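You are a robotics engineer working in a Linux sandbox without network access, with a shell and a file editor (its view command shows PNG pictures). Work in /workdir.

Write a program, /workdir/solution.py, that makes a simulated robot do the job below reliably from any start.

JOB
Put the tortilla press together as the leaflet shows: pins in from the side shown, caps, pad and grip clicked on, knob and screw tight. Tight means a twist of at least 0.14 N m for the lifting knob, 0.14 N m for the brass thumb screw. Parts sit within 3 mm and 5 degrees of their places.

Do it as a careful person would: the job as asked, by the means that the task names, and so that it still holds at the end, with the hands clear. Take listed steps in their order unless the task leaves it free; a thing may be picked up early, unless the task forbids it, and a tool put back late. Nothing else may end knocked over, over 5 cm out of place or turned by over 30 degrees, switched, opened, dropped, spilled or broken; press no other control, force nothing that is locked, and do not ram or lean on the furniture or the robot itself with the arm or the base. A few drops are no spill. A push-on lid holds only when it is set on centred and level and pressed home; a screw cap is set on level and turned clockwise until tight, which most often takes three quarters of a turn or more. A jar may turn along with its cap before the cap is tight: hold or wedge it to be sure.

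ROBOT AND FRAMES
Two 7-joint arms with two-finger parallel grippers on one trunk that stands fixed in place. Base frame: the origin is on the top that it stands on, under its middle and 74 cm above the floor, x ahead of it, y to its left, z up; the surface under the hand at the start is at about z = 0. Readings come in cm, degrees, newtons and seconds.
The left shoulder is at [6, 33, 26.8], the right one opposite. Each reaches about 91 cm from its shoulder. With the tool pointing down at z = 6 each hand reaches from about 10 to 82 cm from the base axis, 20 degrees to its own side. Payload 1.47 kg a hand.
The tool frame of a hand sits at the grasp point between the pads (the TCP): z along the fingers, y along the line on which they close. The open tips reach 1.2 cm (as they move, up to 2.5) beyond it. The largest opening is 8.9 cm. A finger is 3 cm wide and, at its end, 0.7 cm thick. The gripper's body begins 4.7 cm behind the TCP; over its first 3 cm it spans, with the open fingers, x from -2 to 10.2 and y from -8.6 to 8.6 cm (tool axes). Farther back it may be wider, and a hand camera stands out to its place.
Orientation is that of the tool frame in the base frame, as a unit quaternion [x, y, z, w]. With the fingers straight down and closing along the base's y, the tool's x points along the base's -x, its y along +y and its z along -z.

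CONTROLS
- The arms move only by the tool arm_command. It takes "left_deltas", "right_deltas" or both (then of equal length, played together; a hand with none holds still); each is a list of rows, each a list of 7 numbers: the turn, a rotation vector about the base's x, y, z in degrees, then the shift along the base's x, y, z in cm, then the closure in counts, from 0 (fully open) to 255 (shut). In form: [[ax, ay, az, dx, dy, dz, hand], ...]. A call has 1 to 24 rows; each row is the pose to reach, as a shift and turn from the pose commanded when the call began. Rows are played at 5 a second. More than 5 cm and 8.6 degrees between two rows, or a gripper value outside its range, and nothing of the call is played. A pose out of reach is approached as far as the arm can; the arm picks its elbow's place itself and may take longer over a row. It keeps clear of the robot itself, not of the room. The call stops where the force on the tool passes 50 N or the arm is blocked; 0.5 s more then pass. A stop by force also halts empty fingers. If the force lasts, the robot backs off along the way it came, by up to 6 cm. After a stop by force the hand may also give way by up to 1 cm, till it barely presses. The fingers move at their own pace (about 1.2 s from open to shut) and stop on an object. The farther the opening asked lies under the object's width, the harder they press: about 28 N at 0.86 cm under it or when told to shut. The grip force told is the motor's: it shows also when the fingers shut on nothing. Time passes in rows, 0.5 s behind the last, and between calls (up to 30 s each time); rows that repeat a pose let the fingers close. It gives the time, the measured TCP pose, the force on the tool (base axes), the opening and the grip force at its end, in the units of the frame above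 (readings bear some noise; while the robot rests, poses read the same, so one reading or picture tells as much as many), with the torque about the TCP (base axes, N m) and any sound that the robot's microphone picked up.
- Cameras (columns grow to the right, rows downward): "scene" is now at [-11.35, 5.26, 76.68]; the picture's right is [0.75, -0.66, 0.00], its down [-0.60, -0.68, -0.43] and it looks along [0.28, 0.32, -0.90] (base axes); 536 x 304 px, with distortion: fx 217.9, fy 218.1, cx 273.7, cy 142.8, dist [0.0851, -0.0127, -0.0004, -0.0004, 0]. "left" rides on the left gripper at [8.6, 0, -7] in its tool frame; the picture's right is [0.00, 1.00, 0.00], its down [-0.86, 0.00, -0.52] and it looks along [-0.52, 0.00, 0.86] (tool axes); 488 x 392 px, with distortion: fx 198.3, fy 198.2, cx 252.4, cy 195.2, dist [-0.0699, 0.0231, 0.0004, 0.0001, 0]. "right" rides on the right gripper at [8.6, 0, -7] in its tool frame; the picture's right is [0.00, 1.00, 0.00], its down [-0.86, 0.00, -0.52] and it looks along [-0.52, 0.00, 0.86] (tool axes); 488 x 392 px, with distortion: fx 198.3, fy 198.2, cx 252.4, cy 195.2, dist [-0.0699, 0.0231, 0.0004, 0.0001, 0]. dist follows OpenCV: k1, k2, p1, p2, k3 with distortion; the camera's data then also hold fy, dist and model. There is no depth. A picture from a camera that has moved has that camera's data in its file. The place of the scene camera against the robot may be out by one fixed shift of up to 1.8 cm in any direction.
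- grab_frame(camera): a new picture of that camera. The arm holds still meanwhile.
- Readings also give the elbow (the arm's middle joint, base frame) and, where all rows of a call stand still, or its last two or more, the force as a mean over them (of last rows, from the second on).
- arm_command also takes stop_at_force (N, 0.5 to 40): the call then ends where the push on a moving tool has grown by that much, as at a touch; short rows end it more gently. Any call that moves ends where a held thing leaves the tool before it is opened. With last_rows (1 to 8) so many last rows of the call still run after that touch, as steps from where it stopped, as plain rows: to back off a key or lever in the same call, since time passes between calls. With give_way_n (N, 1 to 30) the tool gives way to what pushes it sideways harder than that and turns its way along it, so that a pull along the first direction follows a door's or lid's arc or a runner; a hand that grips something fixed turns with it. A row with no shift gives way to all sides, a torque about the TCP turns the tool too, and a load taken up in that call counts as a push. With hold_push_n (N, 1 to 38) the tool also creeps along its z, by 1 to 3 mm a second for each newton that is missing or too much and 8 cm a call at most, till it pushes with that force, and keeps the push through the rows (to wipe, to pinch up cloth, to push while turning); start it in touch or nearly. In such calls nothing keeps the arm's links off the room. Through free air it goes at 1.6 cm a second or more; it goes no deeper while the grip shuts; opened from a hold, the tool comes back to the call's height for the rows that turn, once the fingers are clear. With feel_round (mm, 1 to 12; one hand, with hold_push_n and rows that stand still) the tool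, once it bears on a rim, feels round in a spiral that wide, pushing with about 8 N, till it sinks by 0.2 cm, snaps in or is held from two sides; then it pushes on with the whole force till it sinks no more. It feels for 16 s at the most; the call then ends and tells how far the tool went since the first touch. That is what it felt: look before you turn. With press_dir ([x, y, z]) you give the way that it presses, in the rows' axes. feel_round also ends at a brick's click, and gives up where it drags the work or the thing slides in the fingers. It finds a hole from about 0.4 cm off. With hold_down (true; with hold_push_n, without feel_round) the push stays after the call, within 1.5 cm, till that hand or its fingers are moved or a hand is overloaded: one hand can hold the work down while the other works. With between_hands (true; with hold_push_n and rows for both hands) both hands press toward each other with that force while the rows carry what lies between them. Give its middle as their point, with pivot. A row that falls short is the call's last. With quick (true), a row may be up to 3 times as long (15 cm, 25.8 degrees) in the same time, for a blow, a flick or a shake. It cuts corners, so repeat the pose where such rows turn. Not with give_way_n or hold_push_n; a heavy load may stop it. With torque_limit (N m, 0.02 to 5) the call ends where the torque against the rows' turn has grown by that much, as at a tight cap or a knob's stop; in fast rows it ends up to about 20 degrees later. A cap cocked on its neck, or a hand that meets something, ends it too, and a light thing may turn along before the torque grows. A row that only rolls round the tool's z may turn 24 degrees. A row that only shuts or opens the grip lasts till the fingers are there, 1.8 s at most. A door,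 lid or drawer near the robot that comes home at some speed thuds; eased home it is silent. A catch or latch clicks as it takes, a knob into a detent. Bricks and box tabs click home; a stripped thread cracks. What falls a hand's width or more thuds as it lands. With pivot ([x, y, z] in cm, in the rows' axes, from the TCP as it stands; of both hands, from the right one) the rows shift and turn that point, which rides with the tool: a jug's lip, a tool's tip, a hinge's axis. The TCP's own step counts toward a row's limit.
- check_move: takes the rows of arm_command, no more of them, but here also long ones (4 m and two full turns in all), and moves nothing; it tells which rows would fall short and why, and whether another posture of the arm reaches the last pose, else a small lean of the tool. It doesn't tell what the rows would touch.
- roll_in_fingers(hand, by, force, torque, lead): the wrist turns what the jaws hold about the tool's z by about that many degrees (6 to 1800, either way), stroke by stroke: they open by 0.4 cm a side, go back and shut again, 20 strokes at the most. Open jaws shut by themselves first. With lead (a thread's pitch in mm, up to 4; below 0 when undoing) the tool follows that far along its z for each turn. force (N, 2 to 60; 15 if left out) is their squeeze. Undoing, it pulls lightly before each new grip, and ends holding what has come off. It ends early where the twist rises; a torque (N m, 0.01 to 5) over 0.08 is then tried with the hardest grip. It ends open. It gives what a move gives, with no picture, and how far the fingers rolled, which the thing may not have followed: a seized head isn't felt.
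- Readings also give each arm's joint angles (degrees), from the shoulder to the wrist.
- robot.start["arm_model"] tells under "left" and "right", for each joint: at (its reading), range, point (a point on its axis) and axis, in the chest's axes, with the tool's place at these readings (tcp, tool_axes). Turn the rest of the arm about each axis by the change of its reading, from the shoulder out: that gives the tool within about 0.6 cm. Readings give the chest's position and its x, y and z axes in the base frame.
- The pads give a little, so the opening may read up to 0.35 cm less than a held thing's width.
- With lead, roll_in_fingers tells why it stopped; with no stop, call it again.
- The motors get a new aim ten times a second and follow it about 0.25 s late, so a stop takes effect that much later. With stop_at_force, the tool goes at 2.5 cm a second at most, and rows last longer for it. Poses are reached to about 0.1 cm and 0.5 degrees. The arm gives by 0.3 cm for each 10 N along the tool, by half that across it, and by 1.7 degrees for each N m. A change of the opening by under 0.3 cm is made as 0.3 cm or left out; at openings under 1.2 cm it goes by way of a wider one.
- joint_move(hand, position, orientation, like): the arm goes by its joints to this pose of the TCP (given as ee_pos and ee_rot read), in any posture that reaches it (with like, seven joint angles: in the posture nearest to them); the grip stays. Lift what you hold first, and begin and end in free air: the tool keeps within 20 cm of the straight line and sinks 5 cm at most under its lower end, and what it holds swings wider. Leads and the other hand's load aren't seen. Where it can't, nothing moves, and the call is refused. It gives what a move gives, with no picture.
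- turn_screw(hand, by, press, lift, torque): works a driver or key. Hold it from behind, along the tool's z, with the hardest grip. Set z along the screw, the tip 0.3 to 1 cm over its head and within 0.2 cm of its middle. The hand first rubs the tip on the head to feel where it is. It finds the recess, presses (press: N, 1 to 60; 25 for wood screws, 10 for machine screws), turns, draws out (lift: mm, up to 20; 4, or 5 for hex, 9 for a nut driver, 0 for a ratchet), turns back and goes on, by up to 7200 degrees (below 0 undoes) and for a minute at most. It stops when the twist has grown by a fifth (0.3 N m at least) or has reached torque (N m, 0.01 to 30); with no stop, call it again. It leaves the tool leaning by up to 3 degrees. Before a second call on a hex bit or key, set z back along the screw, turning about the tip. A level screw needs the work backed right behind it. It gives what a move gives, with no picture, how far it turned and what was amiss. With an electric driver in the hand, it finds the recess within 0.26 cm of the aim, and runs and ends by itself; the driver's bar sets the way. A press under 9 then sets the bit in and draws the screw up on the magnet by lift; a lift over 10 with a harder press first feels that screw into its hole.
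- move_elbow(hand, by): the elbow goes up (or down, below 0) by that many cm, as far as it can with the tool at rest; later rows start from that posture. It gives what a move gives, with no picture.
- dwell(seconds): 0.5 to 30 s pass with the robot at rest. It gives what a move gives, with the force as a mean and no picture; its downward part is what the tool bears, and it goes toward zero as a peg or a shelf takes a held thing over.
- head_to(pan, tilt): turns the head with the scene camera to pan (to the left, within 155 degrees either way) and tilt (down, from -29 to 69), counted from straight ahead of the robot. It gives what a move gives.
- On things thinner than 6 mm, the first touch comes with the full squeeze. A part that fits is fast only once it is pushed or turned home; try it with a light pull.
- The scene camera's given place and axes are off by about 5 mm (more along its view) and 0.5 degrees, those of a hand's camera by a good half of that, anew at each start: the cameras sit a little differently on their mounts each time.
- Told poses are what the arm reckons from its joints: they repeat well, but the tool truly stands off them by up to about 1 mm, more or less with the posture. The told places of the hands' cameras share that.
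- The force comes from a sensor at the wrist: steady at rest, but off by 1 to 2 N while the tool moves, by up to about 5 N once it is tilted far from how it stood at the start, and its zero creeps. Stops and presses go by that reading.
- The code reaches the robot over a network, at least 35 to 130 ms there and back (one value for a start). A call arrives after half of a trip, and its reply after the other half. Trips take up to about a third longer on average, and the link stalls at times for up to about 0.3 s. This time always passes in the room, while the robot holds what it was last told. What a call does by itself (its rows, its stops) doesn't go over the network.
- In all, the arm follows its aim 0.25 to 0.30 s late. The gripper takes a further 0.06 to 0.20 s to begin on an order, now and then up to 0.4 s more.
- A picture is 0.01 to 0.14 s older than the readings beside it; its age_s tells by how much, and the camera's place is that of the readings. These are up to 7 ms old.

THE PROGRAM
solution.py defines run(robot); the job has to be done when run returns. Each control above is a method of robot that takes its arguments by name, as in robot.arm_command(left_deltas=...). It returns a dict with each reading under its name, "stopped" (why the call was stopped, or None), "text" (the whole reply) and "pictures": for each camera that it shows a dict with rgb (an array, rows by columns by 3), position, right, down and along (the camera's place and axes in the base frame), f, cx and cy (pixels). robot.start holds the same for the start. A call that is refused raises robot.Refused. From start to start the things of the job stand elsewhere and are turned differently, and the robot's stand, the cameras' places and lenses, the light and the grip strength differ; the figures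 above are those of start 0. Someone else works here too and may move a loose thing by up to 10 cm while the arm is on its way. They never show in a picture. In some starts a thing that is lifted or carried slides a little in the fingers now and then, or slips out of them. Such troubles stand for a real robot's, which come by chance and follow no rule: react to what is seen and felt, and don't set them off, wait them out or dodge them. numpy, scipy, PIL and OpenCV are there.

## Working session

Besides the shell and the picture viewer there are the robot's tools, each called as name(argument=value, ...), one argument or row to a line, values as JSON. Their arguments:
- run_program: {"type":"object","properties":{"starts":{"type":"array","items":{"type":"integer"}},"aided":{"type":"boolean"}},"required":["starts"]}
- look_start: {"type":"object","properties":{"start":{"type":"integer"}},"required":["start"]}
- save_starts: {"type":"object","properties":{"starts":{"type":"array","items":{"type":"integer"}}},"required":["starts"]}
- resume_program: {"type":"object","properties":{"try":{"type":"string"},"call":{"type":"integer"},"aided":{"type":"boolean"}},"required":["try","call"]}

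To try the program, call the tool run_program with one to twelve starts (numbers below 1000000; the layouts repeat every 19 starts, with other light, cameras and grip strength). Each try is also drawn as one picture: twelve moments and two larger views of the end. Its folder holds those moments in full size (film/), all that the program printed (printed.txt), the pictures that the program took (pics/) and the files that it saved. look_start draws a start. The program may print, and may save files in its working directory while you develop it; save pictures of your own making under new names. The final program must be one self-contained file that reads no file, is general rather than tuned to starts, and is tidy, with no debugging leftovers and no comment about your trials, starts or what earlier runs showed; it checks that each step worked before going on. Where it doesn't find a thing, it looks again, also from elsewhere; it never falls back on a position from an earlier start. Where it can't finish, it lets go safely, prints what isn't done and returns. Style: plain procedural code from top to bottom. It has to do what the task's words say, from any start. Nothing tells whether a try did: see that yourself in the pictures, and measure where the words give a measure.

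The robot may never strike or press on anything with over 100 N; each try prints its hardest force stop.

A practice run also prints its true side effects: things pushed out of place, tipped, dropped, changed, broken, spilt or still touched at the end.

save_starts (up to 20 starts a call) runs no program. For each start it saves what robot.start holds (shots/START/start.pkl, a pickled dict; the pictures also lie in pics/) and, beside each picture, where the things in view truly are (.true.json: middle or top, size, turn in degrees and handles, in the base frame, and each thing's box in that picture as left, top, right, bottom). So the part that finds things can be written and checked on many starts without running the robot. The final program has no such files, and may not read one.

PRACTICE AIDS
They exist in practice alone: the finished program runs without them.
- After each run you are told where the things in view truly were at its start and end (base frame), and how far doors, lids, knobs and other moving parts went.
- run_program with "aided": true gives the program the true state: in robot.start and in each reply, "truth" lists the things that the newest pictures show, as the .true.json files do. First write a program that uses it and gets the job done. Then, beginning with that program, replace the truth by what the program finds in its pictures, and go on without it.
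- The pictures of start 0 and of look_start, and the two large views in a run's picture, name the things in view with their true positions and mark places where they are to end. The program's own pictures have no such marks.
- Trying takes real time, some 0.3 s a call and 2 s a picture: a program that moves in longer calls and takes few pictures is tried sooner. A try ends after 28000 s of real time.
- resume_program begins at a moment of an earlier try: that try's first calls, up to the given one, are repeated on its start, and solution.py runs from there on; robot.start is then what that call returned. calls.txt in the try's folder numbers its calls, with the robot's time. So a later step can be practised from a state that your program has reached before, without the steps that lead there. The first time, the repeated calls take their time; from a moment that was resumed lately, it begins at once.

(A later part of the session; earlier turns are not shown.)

View /workdir/v/a.png

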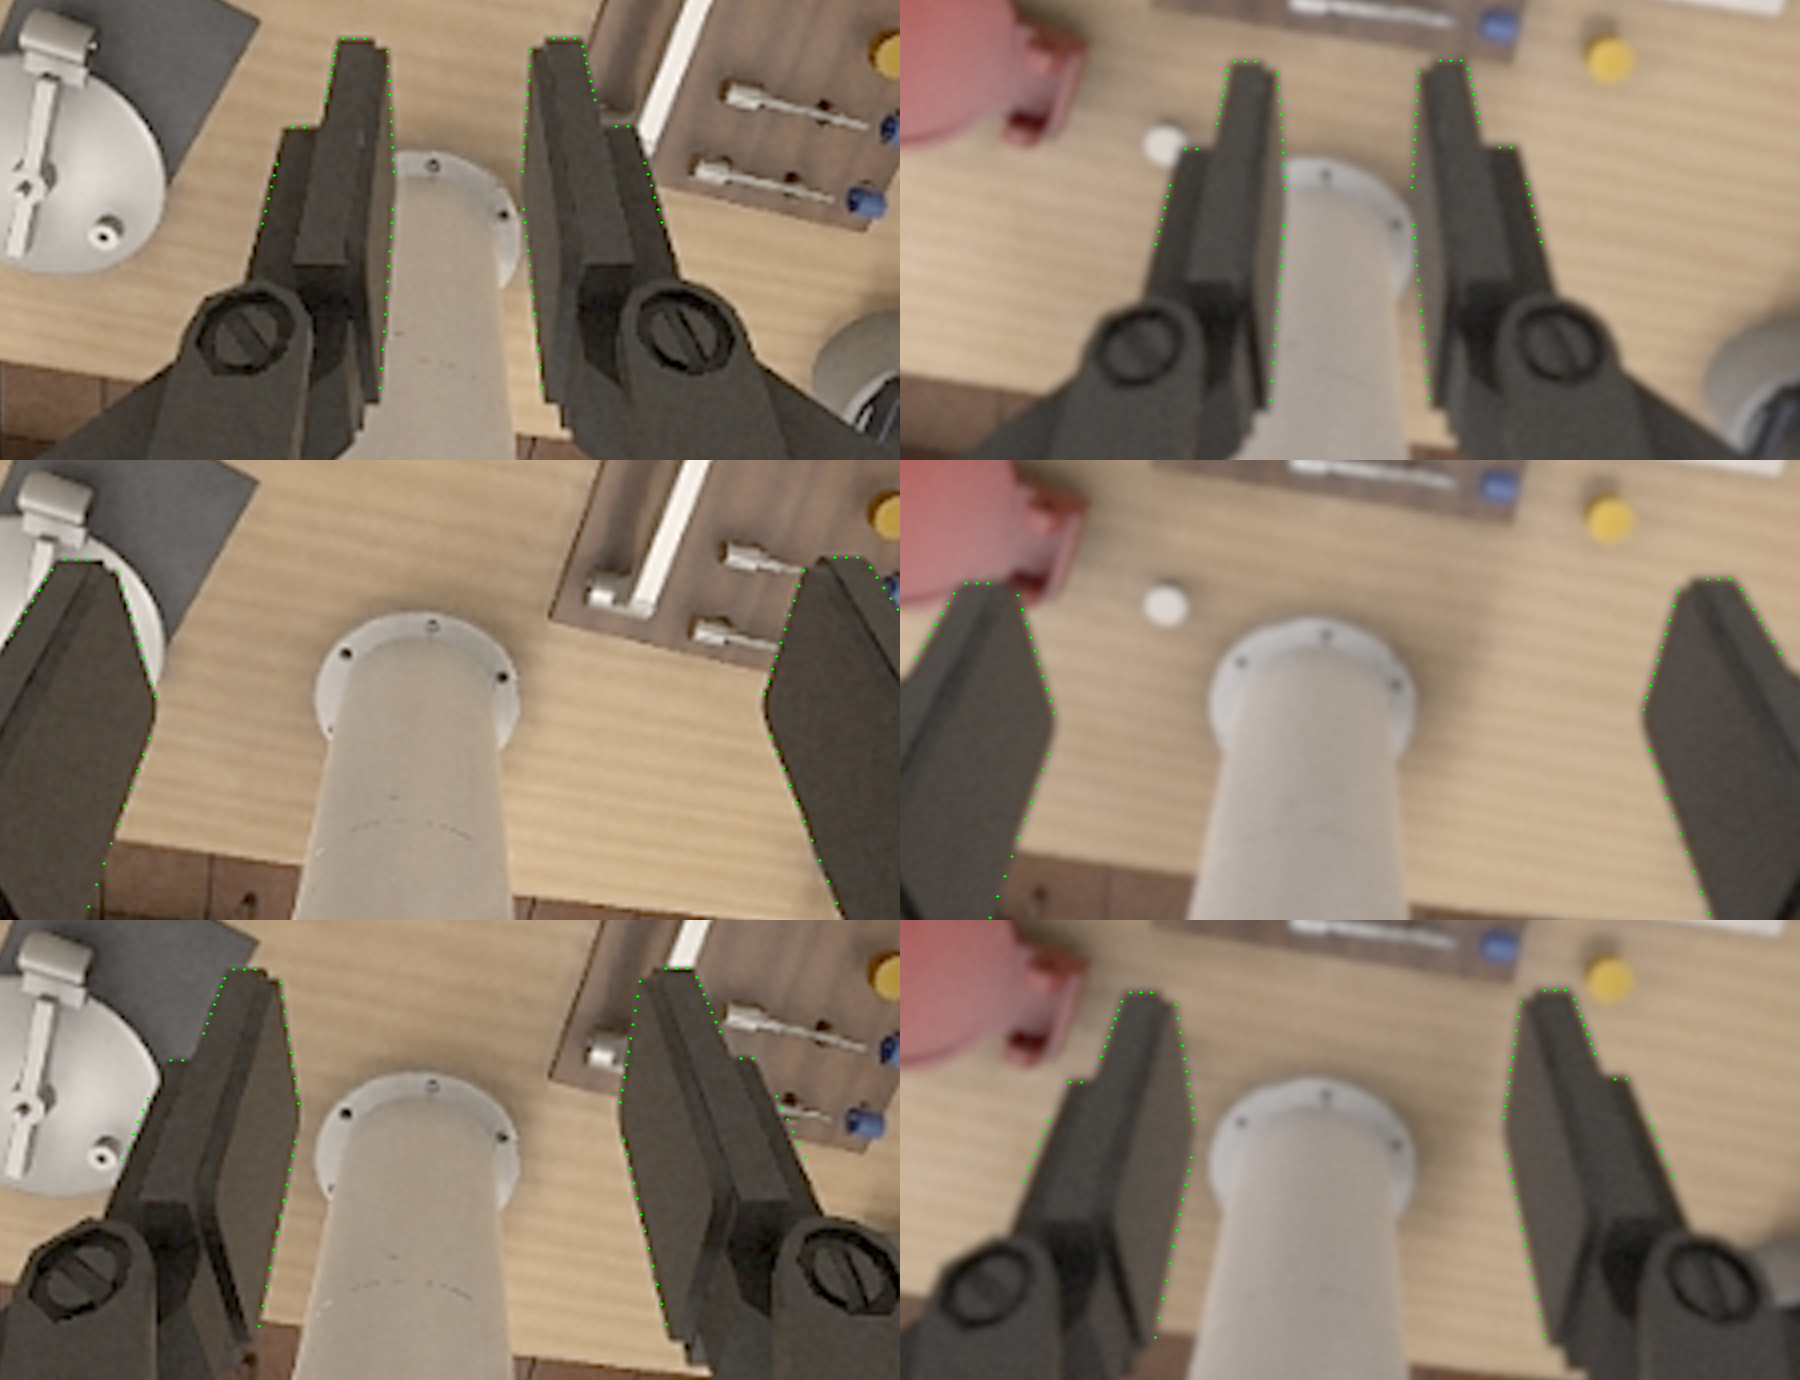

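```bash
cd /workdir && ls -la . src dev
```

```text
.:
total 92
drwxr-xr-x  9 agent agent  4096 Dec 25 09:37 .
drwxr-xr-x 22 root  root   4096 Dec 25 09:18 ..
-rw-r--r--  1 agent agent 23250 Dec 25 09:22 all_true.txt
drwxr-xr-x  2 agent agent  4096 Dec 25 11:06 dev
drwxr-xr-x  2 agent agent  4096 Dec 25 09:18 pics
drwxr-xr-x 33 agent agent  4096 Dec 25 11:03 runs
drwxr-xr-x 21 agent agent  4096 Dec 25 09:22 shots
-rw-r--r--  1 agent agent 24386 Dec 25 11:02 solution.py
drwxr-xr-x  2 agent agent  4096 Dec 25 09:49 src
drwxr-xr-x  3 agent agent  4096 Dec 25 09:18 start0
drwxr-xr-x  2 agent agent  4096 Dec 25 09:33 v

dev:
total 136
drwxr-xr-x 2 agent agent 4096 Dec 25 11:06 .
drwxr-xr-x 9 agent agent 4096 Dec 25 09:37 ..
-rw-r--r-- 1 agent agent 1306 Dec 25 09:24 cam.py
-rw-r--r-- 1 agent agent 3774 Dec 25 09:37 dimfit.py
-rw-r--r-- 1 agent agent 1091 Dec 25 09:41 e1.py
-rw-r--r-- 1 agent agent 2011 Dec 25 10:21 e10.py
-rw-r--r-- 1 agent agent 2799 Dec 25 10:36 e11.py
-rw-r--r-- 1 agent agent 3028 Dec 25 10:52 e12.py
-rw-r--r-- 1 agent agent  669 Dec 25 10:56 e13.py
-rw-r--r-- 1 agent agent 1542 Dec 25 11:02 e14.py
-rw-r--r-- 1 agent agent 2355 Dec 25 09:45 e2.py
-rw-r--r-- 1 agent agent 2742 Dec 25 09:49 e3.py
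-rw-r--r-- 1 agent agent 2210 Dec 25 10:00 e4.py
-rw-r--r-- 1 agent agent 1513 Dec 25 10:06 e5.py
-rw-r--r-- 1 agent agent 1166 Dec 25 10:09 e6.py
-rw-r--r-- 1 agent agent  796 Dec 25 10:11 e7.py
-rw-r--r-- 1 agent agent  832 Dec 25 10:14 e8.py
-rw-r--r-- 1 agent agent 1825 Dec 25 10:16 e9.py
-rw-r--r-- 1 agent agent 2524 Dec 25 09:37 f1.py
-rw-r--r-- 1 agent agent 1876 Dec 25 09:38 f2.py
-rw-r--r-- 1 agent agent 2139 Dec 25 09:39 f3.py
-rw-r--r-- 1 agent agent 1078 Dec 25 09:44 f4.py
-rw-r--r-- 1 agent agent 1034 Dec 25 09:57 f5.py
-rw-r--r-- 1 agent agent 1040 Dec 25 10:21 f6.py
-rw-r--r-- 1 agent agent 5153 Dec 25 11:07 f7.py
-rw-r--r-- 1 agent agent 1870 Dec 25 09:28 kin.py
-rw-r--r-- 1 agent agent  822 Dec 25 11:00 lay.py
-rw-r--r-- 1 agent agent 1690 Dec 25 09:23 lib0.py
-rw-r--r-- 1 agent agent  675 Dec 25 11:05 logs.py
-rwxr-xr-x 1 agent agent  205 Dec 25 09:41 mk.sh
-rw-r--r-- 1 agent agent  747 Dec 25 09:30 mont.py
-rw-r--r-- 1 agent agent  645 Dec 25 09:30 view.py
-rw-r--r-- 1 agent agent 1263 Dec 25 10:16 x.py

src:
total 40
drwxr-xr-x 2 agent agent 4096 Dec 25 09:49 .
drwxr-xr-x 9 agent agent 4096 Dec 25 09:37 ..
-rw-r--r-- 1 agent agent 1616 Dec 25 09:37 a_head.py
-rw-r--r-- 1 agent agent 3742 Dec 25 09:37 b_shapes.py
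-rw-r--r-- 1 agent agent 4688 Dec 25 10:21 c_parts.py
-rw-r--r-- 1 agent agent 2963 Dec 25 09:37 d_fit.py
-rw-r--r-- 1 agent agent 2925 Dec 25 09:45 e_fit.py
-rw-r--r-- 1 agent agent 5647 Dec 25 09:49 f_motion.py
```

```bash
cd /workdir && cat src/a_head.py src/b_shapes.py src/c_parts.py
```

```text
"""Assembles the tortilla press in the order of its leaflet. Lengths are in cm, angles in degrees."""
import cv2
import numpy as np
from scipy.spatial.transform import Rotation

X, Y, Z = np.eye(3)


# ---------------------------------------------------------------- geometry

def unit(v):
    v = np.asarray(v, float)
    return v / (np.linalg.norm(v, axis=-1, keepdims=True) + 1e-12)


def turn(axis, degrees):
    return Rotation.from_rotvec(unit(axis) * np.radians(degrees)).as_matrix()


def frame(position=(0, 0, 0), axes=np.eye(3)):
    T = np.eye(4)
    T[:3, :3], T[:3, 3] = axes, position
    return T


def flat(x, y, yaw, z=0.0):
    return frame((x, y, z), turn(Z, yaw))


def at(T, points):
    return np.asarray(points, float) @ T[:3, :3].T + T[:3, 3]


def inverse(T):
    return frame(-T[:3, :3].T @ T[:3, 3], T[:3, :3].T)


def nudge(step):
    """The frame of a small shift (cm) and turn (radians)."""
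    return frame(step[:3], Rotation.from_rotvec(step[3:]).as_matrix())


def heading(v):
    return float(np.degrees(np.arctan2(v[1], v[0])))


def wrap(degrees):
    return (degrees + 180.0) % 360.0 - 180.0


def angle(a, b):
    return float(np.degrees(np.arccos(np.clip(unit(a) @ unit(b), -1, 1))))


def rotation_between(A, B):
    return np.degrees(Rotation.from_matrix(B[:3, :3] @ A[:3, :3].T).as_rotvec())


def axes_about(z, x=None):
    """Axes with the given z, and x as near to the given one as it can be."""
    z = unit(z)
    x = np.eye(3)[np.argmin(abs(z))] if x is None else np.asarray(x, float)
    x = unit(x - z * (x @ z))
    return np.column_stack([x, np.cross(z, x), z])


# ---------------------------------------------------------------- shapes
# A part is a list of convex pieces. Each has sharp edges (points with their directions), planes that
# bound it, for hiding what lies behind, and, if it is round, the data for its outline.

SPACING = 0.2


def line(a, b):
    a, b = np.array(a, float), np.array(b, float)
    n = max(2, int(np.linalg.norm(b - a) / SPACING + 0.37))
    return {"points": a + np.outer((np.arange(n) + 0.5) / n, b - a), "along": np.tile(unit(b - a), (n, 1))}


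def ring(centre, normal, radius, first=0.0, last=360.0):
    u, v, _ = axes_about(normal).T
    n = int(np.clip(np.radians(last - first) * radius / SPACING + 0.37, 14, 150))
    t = np.radians(first + (last - first) * (np.arange(n) + 0.5) / n)[:, None]
    return {"points": np.array(centre, float) + radius * (np.cos(t) * u + np.sin(t) * v),
            "along": np.cos(t) * v - np.sin(t) * u}


def joined(edges, **more):
    return {"points": np.vstack([np.zeros((0, 3))] + [e["points"] for e in edges]),
            "along": np.vstack([np.zeros((0, 3))] + [e["along"] for e in edges]), **more}


def prism(section, x0, x1, edges=True):
    """A convex anticlockwise section in y and z, drawn out along x."""
    lines, planes = [], [[1, 0, 0, x1], [-1, 0, 0, -x0]]
    for a, b in zip(section, section[1:] + section[:1]):
        normal = unit([0, b[1] - a[1], a[0] - b[0]])
        planes.append([*normal, normal[1:] @ a])
        lines += [line((x0, *a), (x1, *a)), line((x0, *a), (x0, *b)), line((x1, *a), (x1, *b))]
    return joined(lines if edges else [], planes=np.array(planes, float))


def block(x0, x1, y0, y1, z0, z1, edges=True):
    return prism([(y0, z0), (y1, z0), (y1, z1), (y0, z1)], min(x0, x1), max(x0, x1), edges)


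def rod(a, b, ra, rb=None, ends=(True, True)):
    a, b, rb = np.array(a, float), np.array(b, float), ra if rb is None else rb
    u, v, w = axes_about(b - a).T
    sides = 32 if ra > 3 else 12
    t = np.linspace(0, 2 * np.pi, sides, endpoint=False)[:, None]
    out = np.cos(t) * u + np.sin(t) * v
    normals = unit(out + w * (ra - rb) / np.linalg.norm(b - a))
    planes = np.c_[normals, np.sum(normals * (a + out * ra * np.cos(np.pi / sides)), axis=1)]
    planes = np.vstack([planes, [*w, w @ b], [*-w, -w @ a]])
    rims = [ring(c, w, r) for c, r, wanted in zip((a, b), (ra, rb), ends) if wanted]
    return joined(rims, planes=planes, round=(a, b, ra, rb))


def upright(x, y, z0, z1, r0, r1=None, ends=(True, True)):
    return rod((x, y, z0), (x, y, z1), r0, r1, ends)


def edges_from(part, eye):
    """The sharp edges of a part, and the outlines of its round pieces as seen from the eye."""
    edges = list(part)
    for piece in part:
        if "round" in piece:
            a, b, ra, rb = piece["round"]
            u, v, w = axes_about(b - a, eye - a).T
            lean = (ra - rb) / np.linalg.norm(b - a)
            c = np.clip((ra - lean * (eye - a) @ w) / max((eye - a) @ u, 1e-6), -1, 1)
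            for side in (-1, 1):
                out = c * u + side * np.sqrt(1 - c * c) * v
                edges.append(line(a + ra * out, b + rb * out))
    edges = joined(edges)
    return edges["points"], edges["along"]


def hidden_by(part, eye, points):
    hidden = np.zeros(len(points), bool)
    for piece in part:
        if "planes" in piece:
            normals, limits = piece["planes"][:, :3], piece["planes"][:, 3] - 0.025
            rate = (eye - points) @ normals.T
            cut = (limits - points @ normals.T) / np.where(abs(rate) < 1e-9, 1e-9, rate)
            enter = np.where(rate <= -1e-9, cut, 0).max(axis=1)
            leave = np.where(rate > -1e-9, cut, 1).min(axis=1)
            hidden |= np.maximum(enter, 0) < leave
    return hidden


# ---------------------------------------------------------------- the parts
# The press has its origin under the middle of the base; y points to the plate's hinge, x to the liner's tab.
# Round parts have their origin at the end that goes on first, and z pointing away from it.

HINGE_Y, HINGE_Z, LUG_X = 9.6, 3.6, 2.9
BOARD_TOP = 0.8


def base_shape():
    part = [upright(0, 0, 0.5, 2.15, 7.8, ends=(True, False)), ring((0, 0, 2.56), Z, 7.8, 14, 346),
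            ring((0, 0, 2.56), Z, 7.13, 14, 346)]
    for end in (-1, 1):
        top, half = (3.33, LUG_X) if end > 0 else (3.44, 2.73)
        part += [block(-LUG_X, LUG_X, *sorted((end * 7.0, end * 11.4)), 0.5, 2.4, edges=False),
                 block(-LUG_X, LUG_X, *sorted((end * 10.85, end * 11.4)), 2.3, 3.33, edges=False),
                 line((-half, end * 11.4, top), (half, end * 11.4, top)),
                 line((-half, end * 10.85, top), (half, end * 10.85, top)),
                 line((-LUG_X, end * 11.4, 0.5), (LUG_X, end * 11.4, 0.5))]
        for side in (-1, 1):
            inner, outer, y = side * 1.89, side * 2.89, end * HINGE_Y
            part += [line((side * half, end * 11.4, top), (side * half, end * 10.85, top)),
                     line((outer, end * 11.4, 0.5), (outer, end * 11.4, 3.33)),
                     line((outer, end * 7.3, 0.5), (outer, end * 11.4, 0.5)),
                     line((outer, end * 7.3, 2.4), (outer, end * 8.4, 2.4)),
                     line((outer, end * 8.4, 2.4), (inner, end * 8.4, 2.4)),
                     rod((inner, y, HINGE_Z), (outer, y, HINGE_Z), 1.18, ends=(False, False)),
                     block(inner, outer, y - 1.18, y + 1.18, 2.3, HINGE_Z, edges=False)]
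            for x in (inner, outer):
                part += [ring((x, y, HINGE_Z), X, 1.18, 0, 180), ring((x, y, HINGE_Z), X, 0.44),
                         line((x, end * 8.42, 2.4), (x, end * 8.42, HINGE_Z))]
    return part


def barrel(y, z):
    return [rod((-1.8, y, z), (1.8, y, z), 1.19), ring((-1.8, y, z), X, 0.43), ring((1.8, y, z), X, 0.43)]


def bore(z, radius):
    return ring((0, 0, z), Z, radius)


SHAPES = {
    "base": base_shape(),
    "liner": [upright(0, 0, 0, 0.35, 7.0, ends=(False, False)), ring((0, 0, 0.35), Z, 7.0, 13.5, 346.5),
              line((6.85, 1.6, 0.35), (8.6, 1.6, 0.35)), line((6.85, -1.6, 0.35), (8.6, -1.6, 0.35)),
              block(8.62, 9.98, -1.6, 1.6, 0, 2.4)],
    "plate": [upright(0, 0, 0, 0.58, 7.8, ends=(False, True)), block(-0.55, 0.55, -5.45, 7.4, 0.55, 2.07),
              upright(0, 0, 0.58, 2.16, 1.2), upright(0, 0, 2.16, 3.05, 0.37),
              upright(-5, -2.2, 0.58, 1.12, 0.79), upright(-5, -2.2, 1.12, 2.26, 0.24),
              upright(5, -2.2, 0.58, 1.85, 0.9), ring((5, -2.2, 1.85), Z, 0.3),
              block(-1.8, 1.8, 7.0, 9.2, 0.2, 1.28)] + barrel(HINGE_Y, 1.1),
    "lever": [prism([(2.37, 2.62), (12.5, 2.62), (12.5, 3.87), (1.13, 3.87)], -0.68, 0.68),
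              prism([(-0.45, 0.8), (1.03, 0.8), (2.37, 2.62), (1.13, 3.87)], -0.68, 0.68),
              rod((0, 12.5, 3.25), (0, 19.36, 3.25), 0.59, ends=(False, False)),
              rod((0, 19.36, 3.25), (0, 19.65, 3.25), 0.59, 0.4, ends=(False, True))] + barrel(0, 0),
    "pin": [upright(0, 0, 0, 0.35, 0.08, 0.27, ends=(True, False)), upright(0, 0, 0.35, 7.3, 0.27, ends=(False, False)),
            upright(0, 0, 7.3, 9.1, 0.78)],
    "cap": [upright(0, 0, 0, 1.78, 0.79), bore(0, 0.36)],
    "grip": [upright(0, 0, 0, 7.5, 1.09), upright(0, 0, 7.5, 7.8, 1.09, 0.82, ends=(False, True)), bore(0, 0.73)],
    "pad": [upright(0, 0, 0, 1.27, 1.2), upright(0, 0, 1.27, 1.4, 1.2, 1.05, ends=(False, False)), bore(0, 0.45)],
    "knob": [upright(0, 0, 0, 1.6, 0.78), upright(0, 0, 1.6, 2.6, 1.39),
             upright(0, 0, 2.6, 2.9, 1.39, 1.1, ends=(False, True)), bore(0, 0.3)],
    "screw": [upright(0, 0, 0, 1.0, 0.27), upright(0, 0, 1.0, 1.5, 0.6), upright(0, 0, 1.5, 2.62, 1.25)],
    "board": [block(-10.5, 10.5, -14, 14, 0, BOARD_TOP)],
}


def finger_shapes(opening):
    """The pads, with their edges, and the rest of the gripper as far as it hides things."""
    tip, part = tip_reach(opening), []
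    for side in (-1, 1):
        y = side * opening / 2
        part += [block(-1.5, 1.5, *sorted((y, y + side * 0.72)), tip - 3.7, tip),
                 block(-1.2, 1.2, *sorted((y + side * 0.3, y + side * 1.4)), tip - 5.0, tip - 1.6, edges=False),
                 block(-1.8, 1.8, *sorted((y + side * 0.1, y + side * 2.2)), -5.0, tip - 3.4, edges=False),
                 block(-1.8, 1.8, *sorted((y + side * 0.5, y + side * 5.0)), -7.0, -2.9, edges=False)]
    return part + [block(-2.3, 2.3, -5.5, 5.5, -16, -4.5, edges=False)]
```

```bash
cd /workdir && cat src/d_fit.py src/e_fit.py src/f_motion.py
```

```text
# ---------------------------------------------------------------- cameras

MOUNT = {"left": np.eye(4), "right": np.eye(4), "scene": np.eye(4)}


def make_view(picture, camera, tool=None, gap=0.0):
    told = np.column_stack([picture["right"], picture["down"], picture["along"]])
    return {"camera": camera, "told": frame(picture["position"], Rotation.from_matrix(told).as_matrix()),
            "rgb": picture["rgb"], "soft": cv2.GaussianBlur(picture["rgb"].astype(np.float32), (0, 0), 0.7),
            "focal": np.array([picture["f"], picture.get("fy", picture["f"])]),
            "centre": np.array([picture["cx"], picture["cy"]]),
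            "dist": np.array(picture.get("dist", np.zeros(5)), float), "tool": tool, "gap": gap}


def eye_of(view):
    return view["told"] @ MOUNT[view["camera"]]


def pixels(view, local):
    """Where points that are given in the camera's axes show in its picture."""
    k1, k2, p1, p2, k3 = view["dist"]
    depth = np.maximum(local[..., 2], 0.05)
    x, y = np.clip(local[..., 0] / depth, -2, 2), np.clip(local[..., 1] / depth, -2, 2)
    r = x * x + y * y
    radial = 1 + r * (k1 + r * (k2 + r * k3))
    bent = np.stack([x * radial + 2 * p1 * x * y + p2 * (r + 2 * x * x),
                     y * radial + 2 * p2 * x * y + p1 * (r + 2 * y * y)], axis=-1)
    return view["centre"] + view["focal"] * bent


def project(view, points):
    return pixels(view, at(inverse(eye_of(view)), points))


def sample(image, uv):
    uv = np.asarray(uv, np.float32)
    rows = uv.reshape(-1, uv.shape[-2], 2)
    values = cv2.remap(image, rows, None, cv2.INTER_LINEAR, borderMode=cv2.BORDER_REPLICATE)
    return values.reshape(uv.shape[:-1] + image.shape[2:])


def in_picture(view, uv, margin=3):
    height, width = view["rgb"].shape[:2]
    return (uv[..., 0] > margin) & (uv[..., 0] < width - 1 - margin) & (uv[..., 1] > margin) & (uv[..., 1] < height - 1 - margin)


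def edge_offsets(view, uv, normals, reach):
    """Offset along each normal to the likeliest colour edge within reach (pixels), and that edge's strength."""
    steps = np.arange(-reach - 1.5, reach + 1.51, 0.5)
    across = uv[:, None] + steps[:, None] * normals[:, None]
    along = (normals[:, ::-1] * [1, -1])[:, None]
    profile = sum(sample(view["soft"], across + k * along) for k in (-1.0, 0.0, 1.0)) / 3
    level = (profile[:, 2:] + profile[:, :-2]).mean(axis=2) / 2
    slope = np.linalg.norm(profile[:, 2:] - profile[:, :-2], axis=2) / np.sqrt(level + 25) * 10
    before, middle, after = slope[:, :-2], slope[:, 1:-1], slope[:, 2:]
    where = steps[2:-2] + 0.25 * (after - before) / np.maximum(2 * middle - before - after, 1e-6)
    worth = np.minimum(middle, 30) * np.exp(-1.5 * (where / (reach + 0.5)) ** 2) * ((middle >= before) & (middle > after))
    rows, best = np.arange(len(uv)), worth.argmax(axis=1)
    found = worth[rows, best] > 0
    return np.where(found, where[rows, best], 0.0), np.where(found, middle[rows, best], 0.0)


# ---------------------------------------------------------------- fitting shapes to pictures

ON_TABLE = np.array([1.0, 1.0, 0.03, 0.003, 0.003, 0.2])
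ANY_WAY = np.array([1.0, 1.0, 1.0, 0.2, 0.2, 0.2])


def hands_in(view):
    return [(finger_shapes(opening), T) for T, opening in view["tools"].values()]


def seen_edges(view, part, T, others=()):
    """The edge points of a part at T that a view shows: in the part's axes, in pixels, and their normals there."""
    eye = eye_of(view)
    local = inverse(eye) @ T
    origin = at(inverse(T), eye[:3, 3])
    points, along = edges_from(part, origin)
    keep = in_picture(view, pixels(view, at(local, points))) & (at(local, points)[:, 2] > 2)
    points, along = points[keep], along[keep]
    for other, place in [(part, T)] + list(others):
        keep = ~hidden_by(other, at(inverse(place), eye[:3, 3]), at(inverse(place) @ T, points))
        points, along = points[keep], along[keep]
    uv = pixels(view, at(local, points))
    direction = pixels(view, at(local, points + 0.01 * along)) - uv
    return points, uv, unit(direction)[:, ::-1] * [1, -1]


def slopes(view, local, points, uv, normals):
    """How the points move along their normals for each small shift and turn of their frame."""
    moved = [pixels(view, at(local @ nudge(step), points)) for step in np.eye(6) * 1e-4]
    return np.column_stack([np.sum((m - uv) * normals, axis=1) for m in moved]) / 1e-4


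def edge_weights(offsets, strengths, reach):
    return np.clip((strengths - 2.5) / 10, 0, 1) / (1 + (offsets / (0.3 * reach)) ** 2)


def fit(part, T, views, freedom=ON_TABLE, reaches=(8, 6, 4, 3, 2, 1.5), others=(), held=None, about=(0, 0, 0)):
    """Moves a part's frame till its edges lie on those of the pictures. Gives the frame and the share that do.

    With held, the frame is given in the tool of that hand. The freedom counts about the point named."""
    pivot, total, agreeing = frame(about), np.zeros(6), 0.0
    for reach in reaches:
        H, g, good = np.diag(1 / freedom ** 2), -total / freedom ** 2, []
        for view in views:
            place = T if held is None else view["tools"][held][0] @ T
            points, uv, normals = seen_edges(view, part, place, list(others) + hands_in(view))
            if len(points) < 6:
                continue
            offsets, strengths = edge_offsets(view, uv, normals, reach)
            J = slopes(view, inverse(eye_of(view)) @ place @ pivot, points - pivot[:3, 3], uv, normals)
            weights = edge_weights(offsets, strengths, reach) * 0.5
            H, g = H + J.T @ (J * weights[:, None]), g + J.T @ (weights * offsets)
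            good.append((abs(offsets) < 1.1) & (strengths > 4))
        if not good:
            return T, 0.0
        step = np.linalg.solve(H, g)
        T, total, agreeing = T @ pivot @ nudge(step) @ inverse(pivot), total + step, float(np.concatenate(good).mean())
    return T, agreeing


# ---------------------------------------------------------------- arms

HANDS = ("left", "right")
OTHER = {"left": "right", "right": "left"}
SHOULDER = {"left": np.array([6.0, 33.0, 26.8]), "right": np.array([6.0, -33.0, 26.8])}
LINKS = np.array([[0, 0, 0], [0, 0, 0], [0, 0, 29.3], [5.25, 0, 0], [-7.75, 0, 34.25], [0, 0, 0], [-7.6, 0, 9.7]])
JOINT_LOW = np.array([-175, -116, -175, -3, -175, -95, -175.0])
JOINT_HIGH = np.array([175, 118, 175, 181, 175, 178, 175.0])
OPEN_GAP = 8.9
NOW = {}


class Trouble(Exception):
    """A step did not go as it should."""


def chain(hand, joints):
    """The tool's frame, and the place and axis of each joint."""
    side = -1.0 if hand == "left" else 1.0
    R, p, places, axes = np.eye(3), SHOULDER[hand], [], []
    for i, a in enumerate(np.radians(joints)):
        p = p + R @ LINKS[i]
        c, s = np.cos(a), np.sin(a)
        places.append(p)
        axes.append(R[:, 1] if i % 2 else R[:, 2] * side)
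        R = R @ ([[c, 0, s], [0, 1, 0], [-s, 0, c]] if i % 2 else [[c, -s * side, 0], [s * side, c, 0], [0, 0, 1]])
    return frame(p + R[:, 2] * 15.0, R * [-1, -1, 1]), np.array(places), np.array(axes)


def posture(hand, T, margin=4.0):
    """Joint angles that put the tool at T with the elbow up, or None."""
    side = -1.0 if hand == "left" else 1.0
    wrist = T[:3, 3] - T[:3, 2] * 24.7 - SHOULDER[hand]
    if np.linalg.norm(wrist) > 72.0:
        return None
    q = np.array([heading(wrist) * side, -10, 0, 120, 0, 70, 0.0])
    rest = chain(hand, q)[0][:3, :3].T @ T[:3, :3]
    q[6] = side * np.degrees(np.arctan2(rest[1, 0] - rest[0, 1], rest[0, 0] + rest[1, 1]))
    for count in range(40):
        reached, places, axes = chain(hand, q)
        error = np.r_[T[:3, 3] - reached[:3, 3], np.radians(rotation_between(reached, T)) * 20]
        if np.linalg.norm(error) < 0.02 and count > 5:
            return q
        J = np.r_[np.cross(axes, reached[:3, 3] - places).T, axes.T * 20]
        solver = J.T @ np.linalg.inv(J @ J.T + np.eye(6) * 0.3)
        step = np.degrees(solver @ error)
        if count < 20:
            step += (np.eye(7) - solver @ J) @ (q * [0, 0, -0.5, 0, -0.1, 0, 0])
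        q = q + step * min(1.0, 20 / max(abs(step).max(), 1e-9))
        q[6] = wrap(q[6])
        q = np.clip(q, JOINT_LOW + margin, JOINT_HIGH - margin)
    return None


def note(reply):
    NOW.update({key: value for key, value in reply.items() if key != "pictures"})
    return reply


def tool(hand):
    return frame(NOW[hand + "_ee_pos"], Rotation.from_quat(NOW[hand + "_ee_rot"]).as_matrix())


def gap(hand):
    return NOW[hand + "_finger_gap"]


def force(hand):
    return np.array(NOW[hand + "_force"], float)


def tip_reach(opening):
    """How far the finger tips reach beyond the tool's origin."""
    return np.sqrt(5.5 ** 2 - (3.55 - (OPEN_GAP - opening) / 2) ** 2) - 3.0


def pointing_down(position, yaw, lean=0.0):
    """The tool pointing down with its camera towards yaw, leaning towards that side by lean."""
    return frame(position, turn(Z, yaw) @ turn(Y, lean) @ np.diag([1.0, -1.0, -1.0]))


def play(hand, rows, **options):
    rows = [[float(v) for v in row] + [int(NOW[hand + "_closure"])] for row in rows]
    return note(NOW["robot"].arm_command(**{hand + "_deltas": rows}, **options))


def shift(hand, vector, step=3.0, turning=(0, 0, 0), rest=1, **options):
    """A straight move from the commanded pose; tells why it stopped, if it did."""
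    whole = np.r_[turning, vector].astype(float)
    count = max(1, int(np.ceil(max(np.linalg.norm(whole[3:]) / step, np.linalg.norm(whole[:3]) / 7.0) - 1e-6)))
    while count > 0:
        n = min(count, 24 - rest)
        rows = [whole * (k + 1) / count for k in range(n)]
        stopped = play(hand, rows + rows[-1:] * (rest if n == count else 0), **options)["stopped"]
        if stopped:
            return stopped
        whole, count = whole - rows[-1], count - n
    return None


def move(hand, T, step=3.0, **options):
    here = tool(hand)
    return shift(hand, T[:3, 3] - here[:3, 3], step, rotation_between(here, T), **options)


def settle(hand, T, step=3.0):
    """Goes to T and trims what is left over."""
    for _ in range(3):
        stopped = move(hand, T, step)
        if stopped:
            return stopped
        if np.linalg.norm(T[:3, 3] - tool(hand)[:3, 3]) < 0.075 and np.linalg.norm(rotation_between(tool(hand), T)) < 0.35:
            break
    return None


def set_gap(hand, opening):
    NOW[hand + "_closure"] = round(float(np.clip(255 * (1 - opening / OPEN_GAP), 0, 255)))
    play(hand, [np.zeros(6)])


def swing(hand, T):
    joints = posture(hand, T)
    if joints is None:
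        raise Trouble("the %s hand can't reach %s" % (hand, np.round(T[:3, 3])))
    return note(NOW["robot"].joint_move(hand=hand, position=T[:3, 3].tolist(), like=joints.tolist(),
                                        orientation=Rotation.from_matrix(T[:3, :3]).as_quat().tolist()))["stopped"]


def raised(T, height):
    return frame((T[0, 3], T[1, 3], max(T[2, 3], height)), T[:3, :3])


def travel(hand, T, height=16.0):
    stopped = None
    if tool(hand)[2, 3] < height - 0.5:
        stopped = move(hand, raised(tool(hand), height), rest=0)
    return stopped or swing(hand, raised(T, height)) or move(hand, T)


def look(camera):
    picture = NOW["robot"].grab_frame(camera=camera)
    NOW['truth'] = picture.get('truth')
    view = make_view(picture["pictures"][camera], camera)
    view["tools"] = {hand: (tool(hand), gap(hand)) for hand in HANDS}
    return view


def begin(robot):
    note(robot.start)
    NOW.update(robot=robot, left_closure=0, right_closure=0)
```

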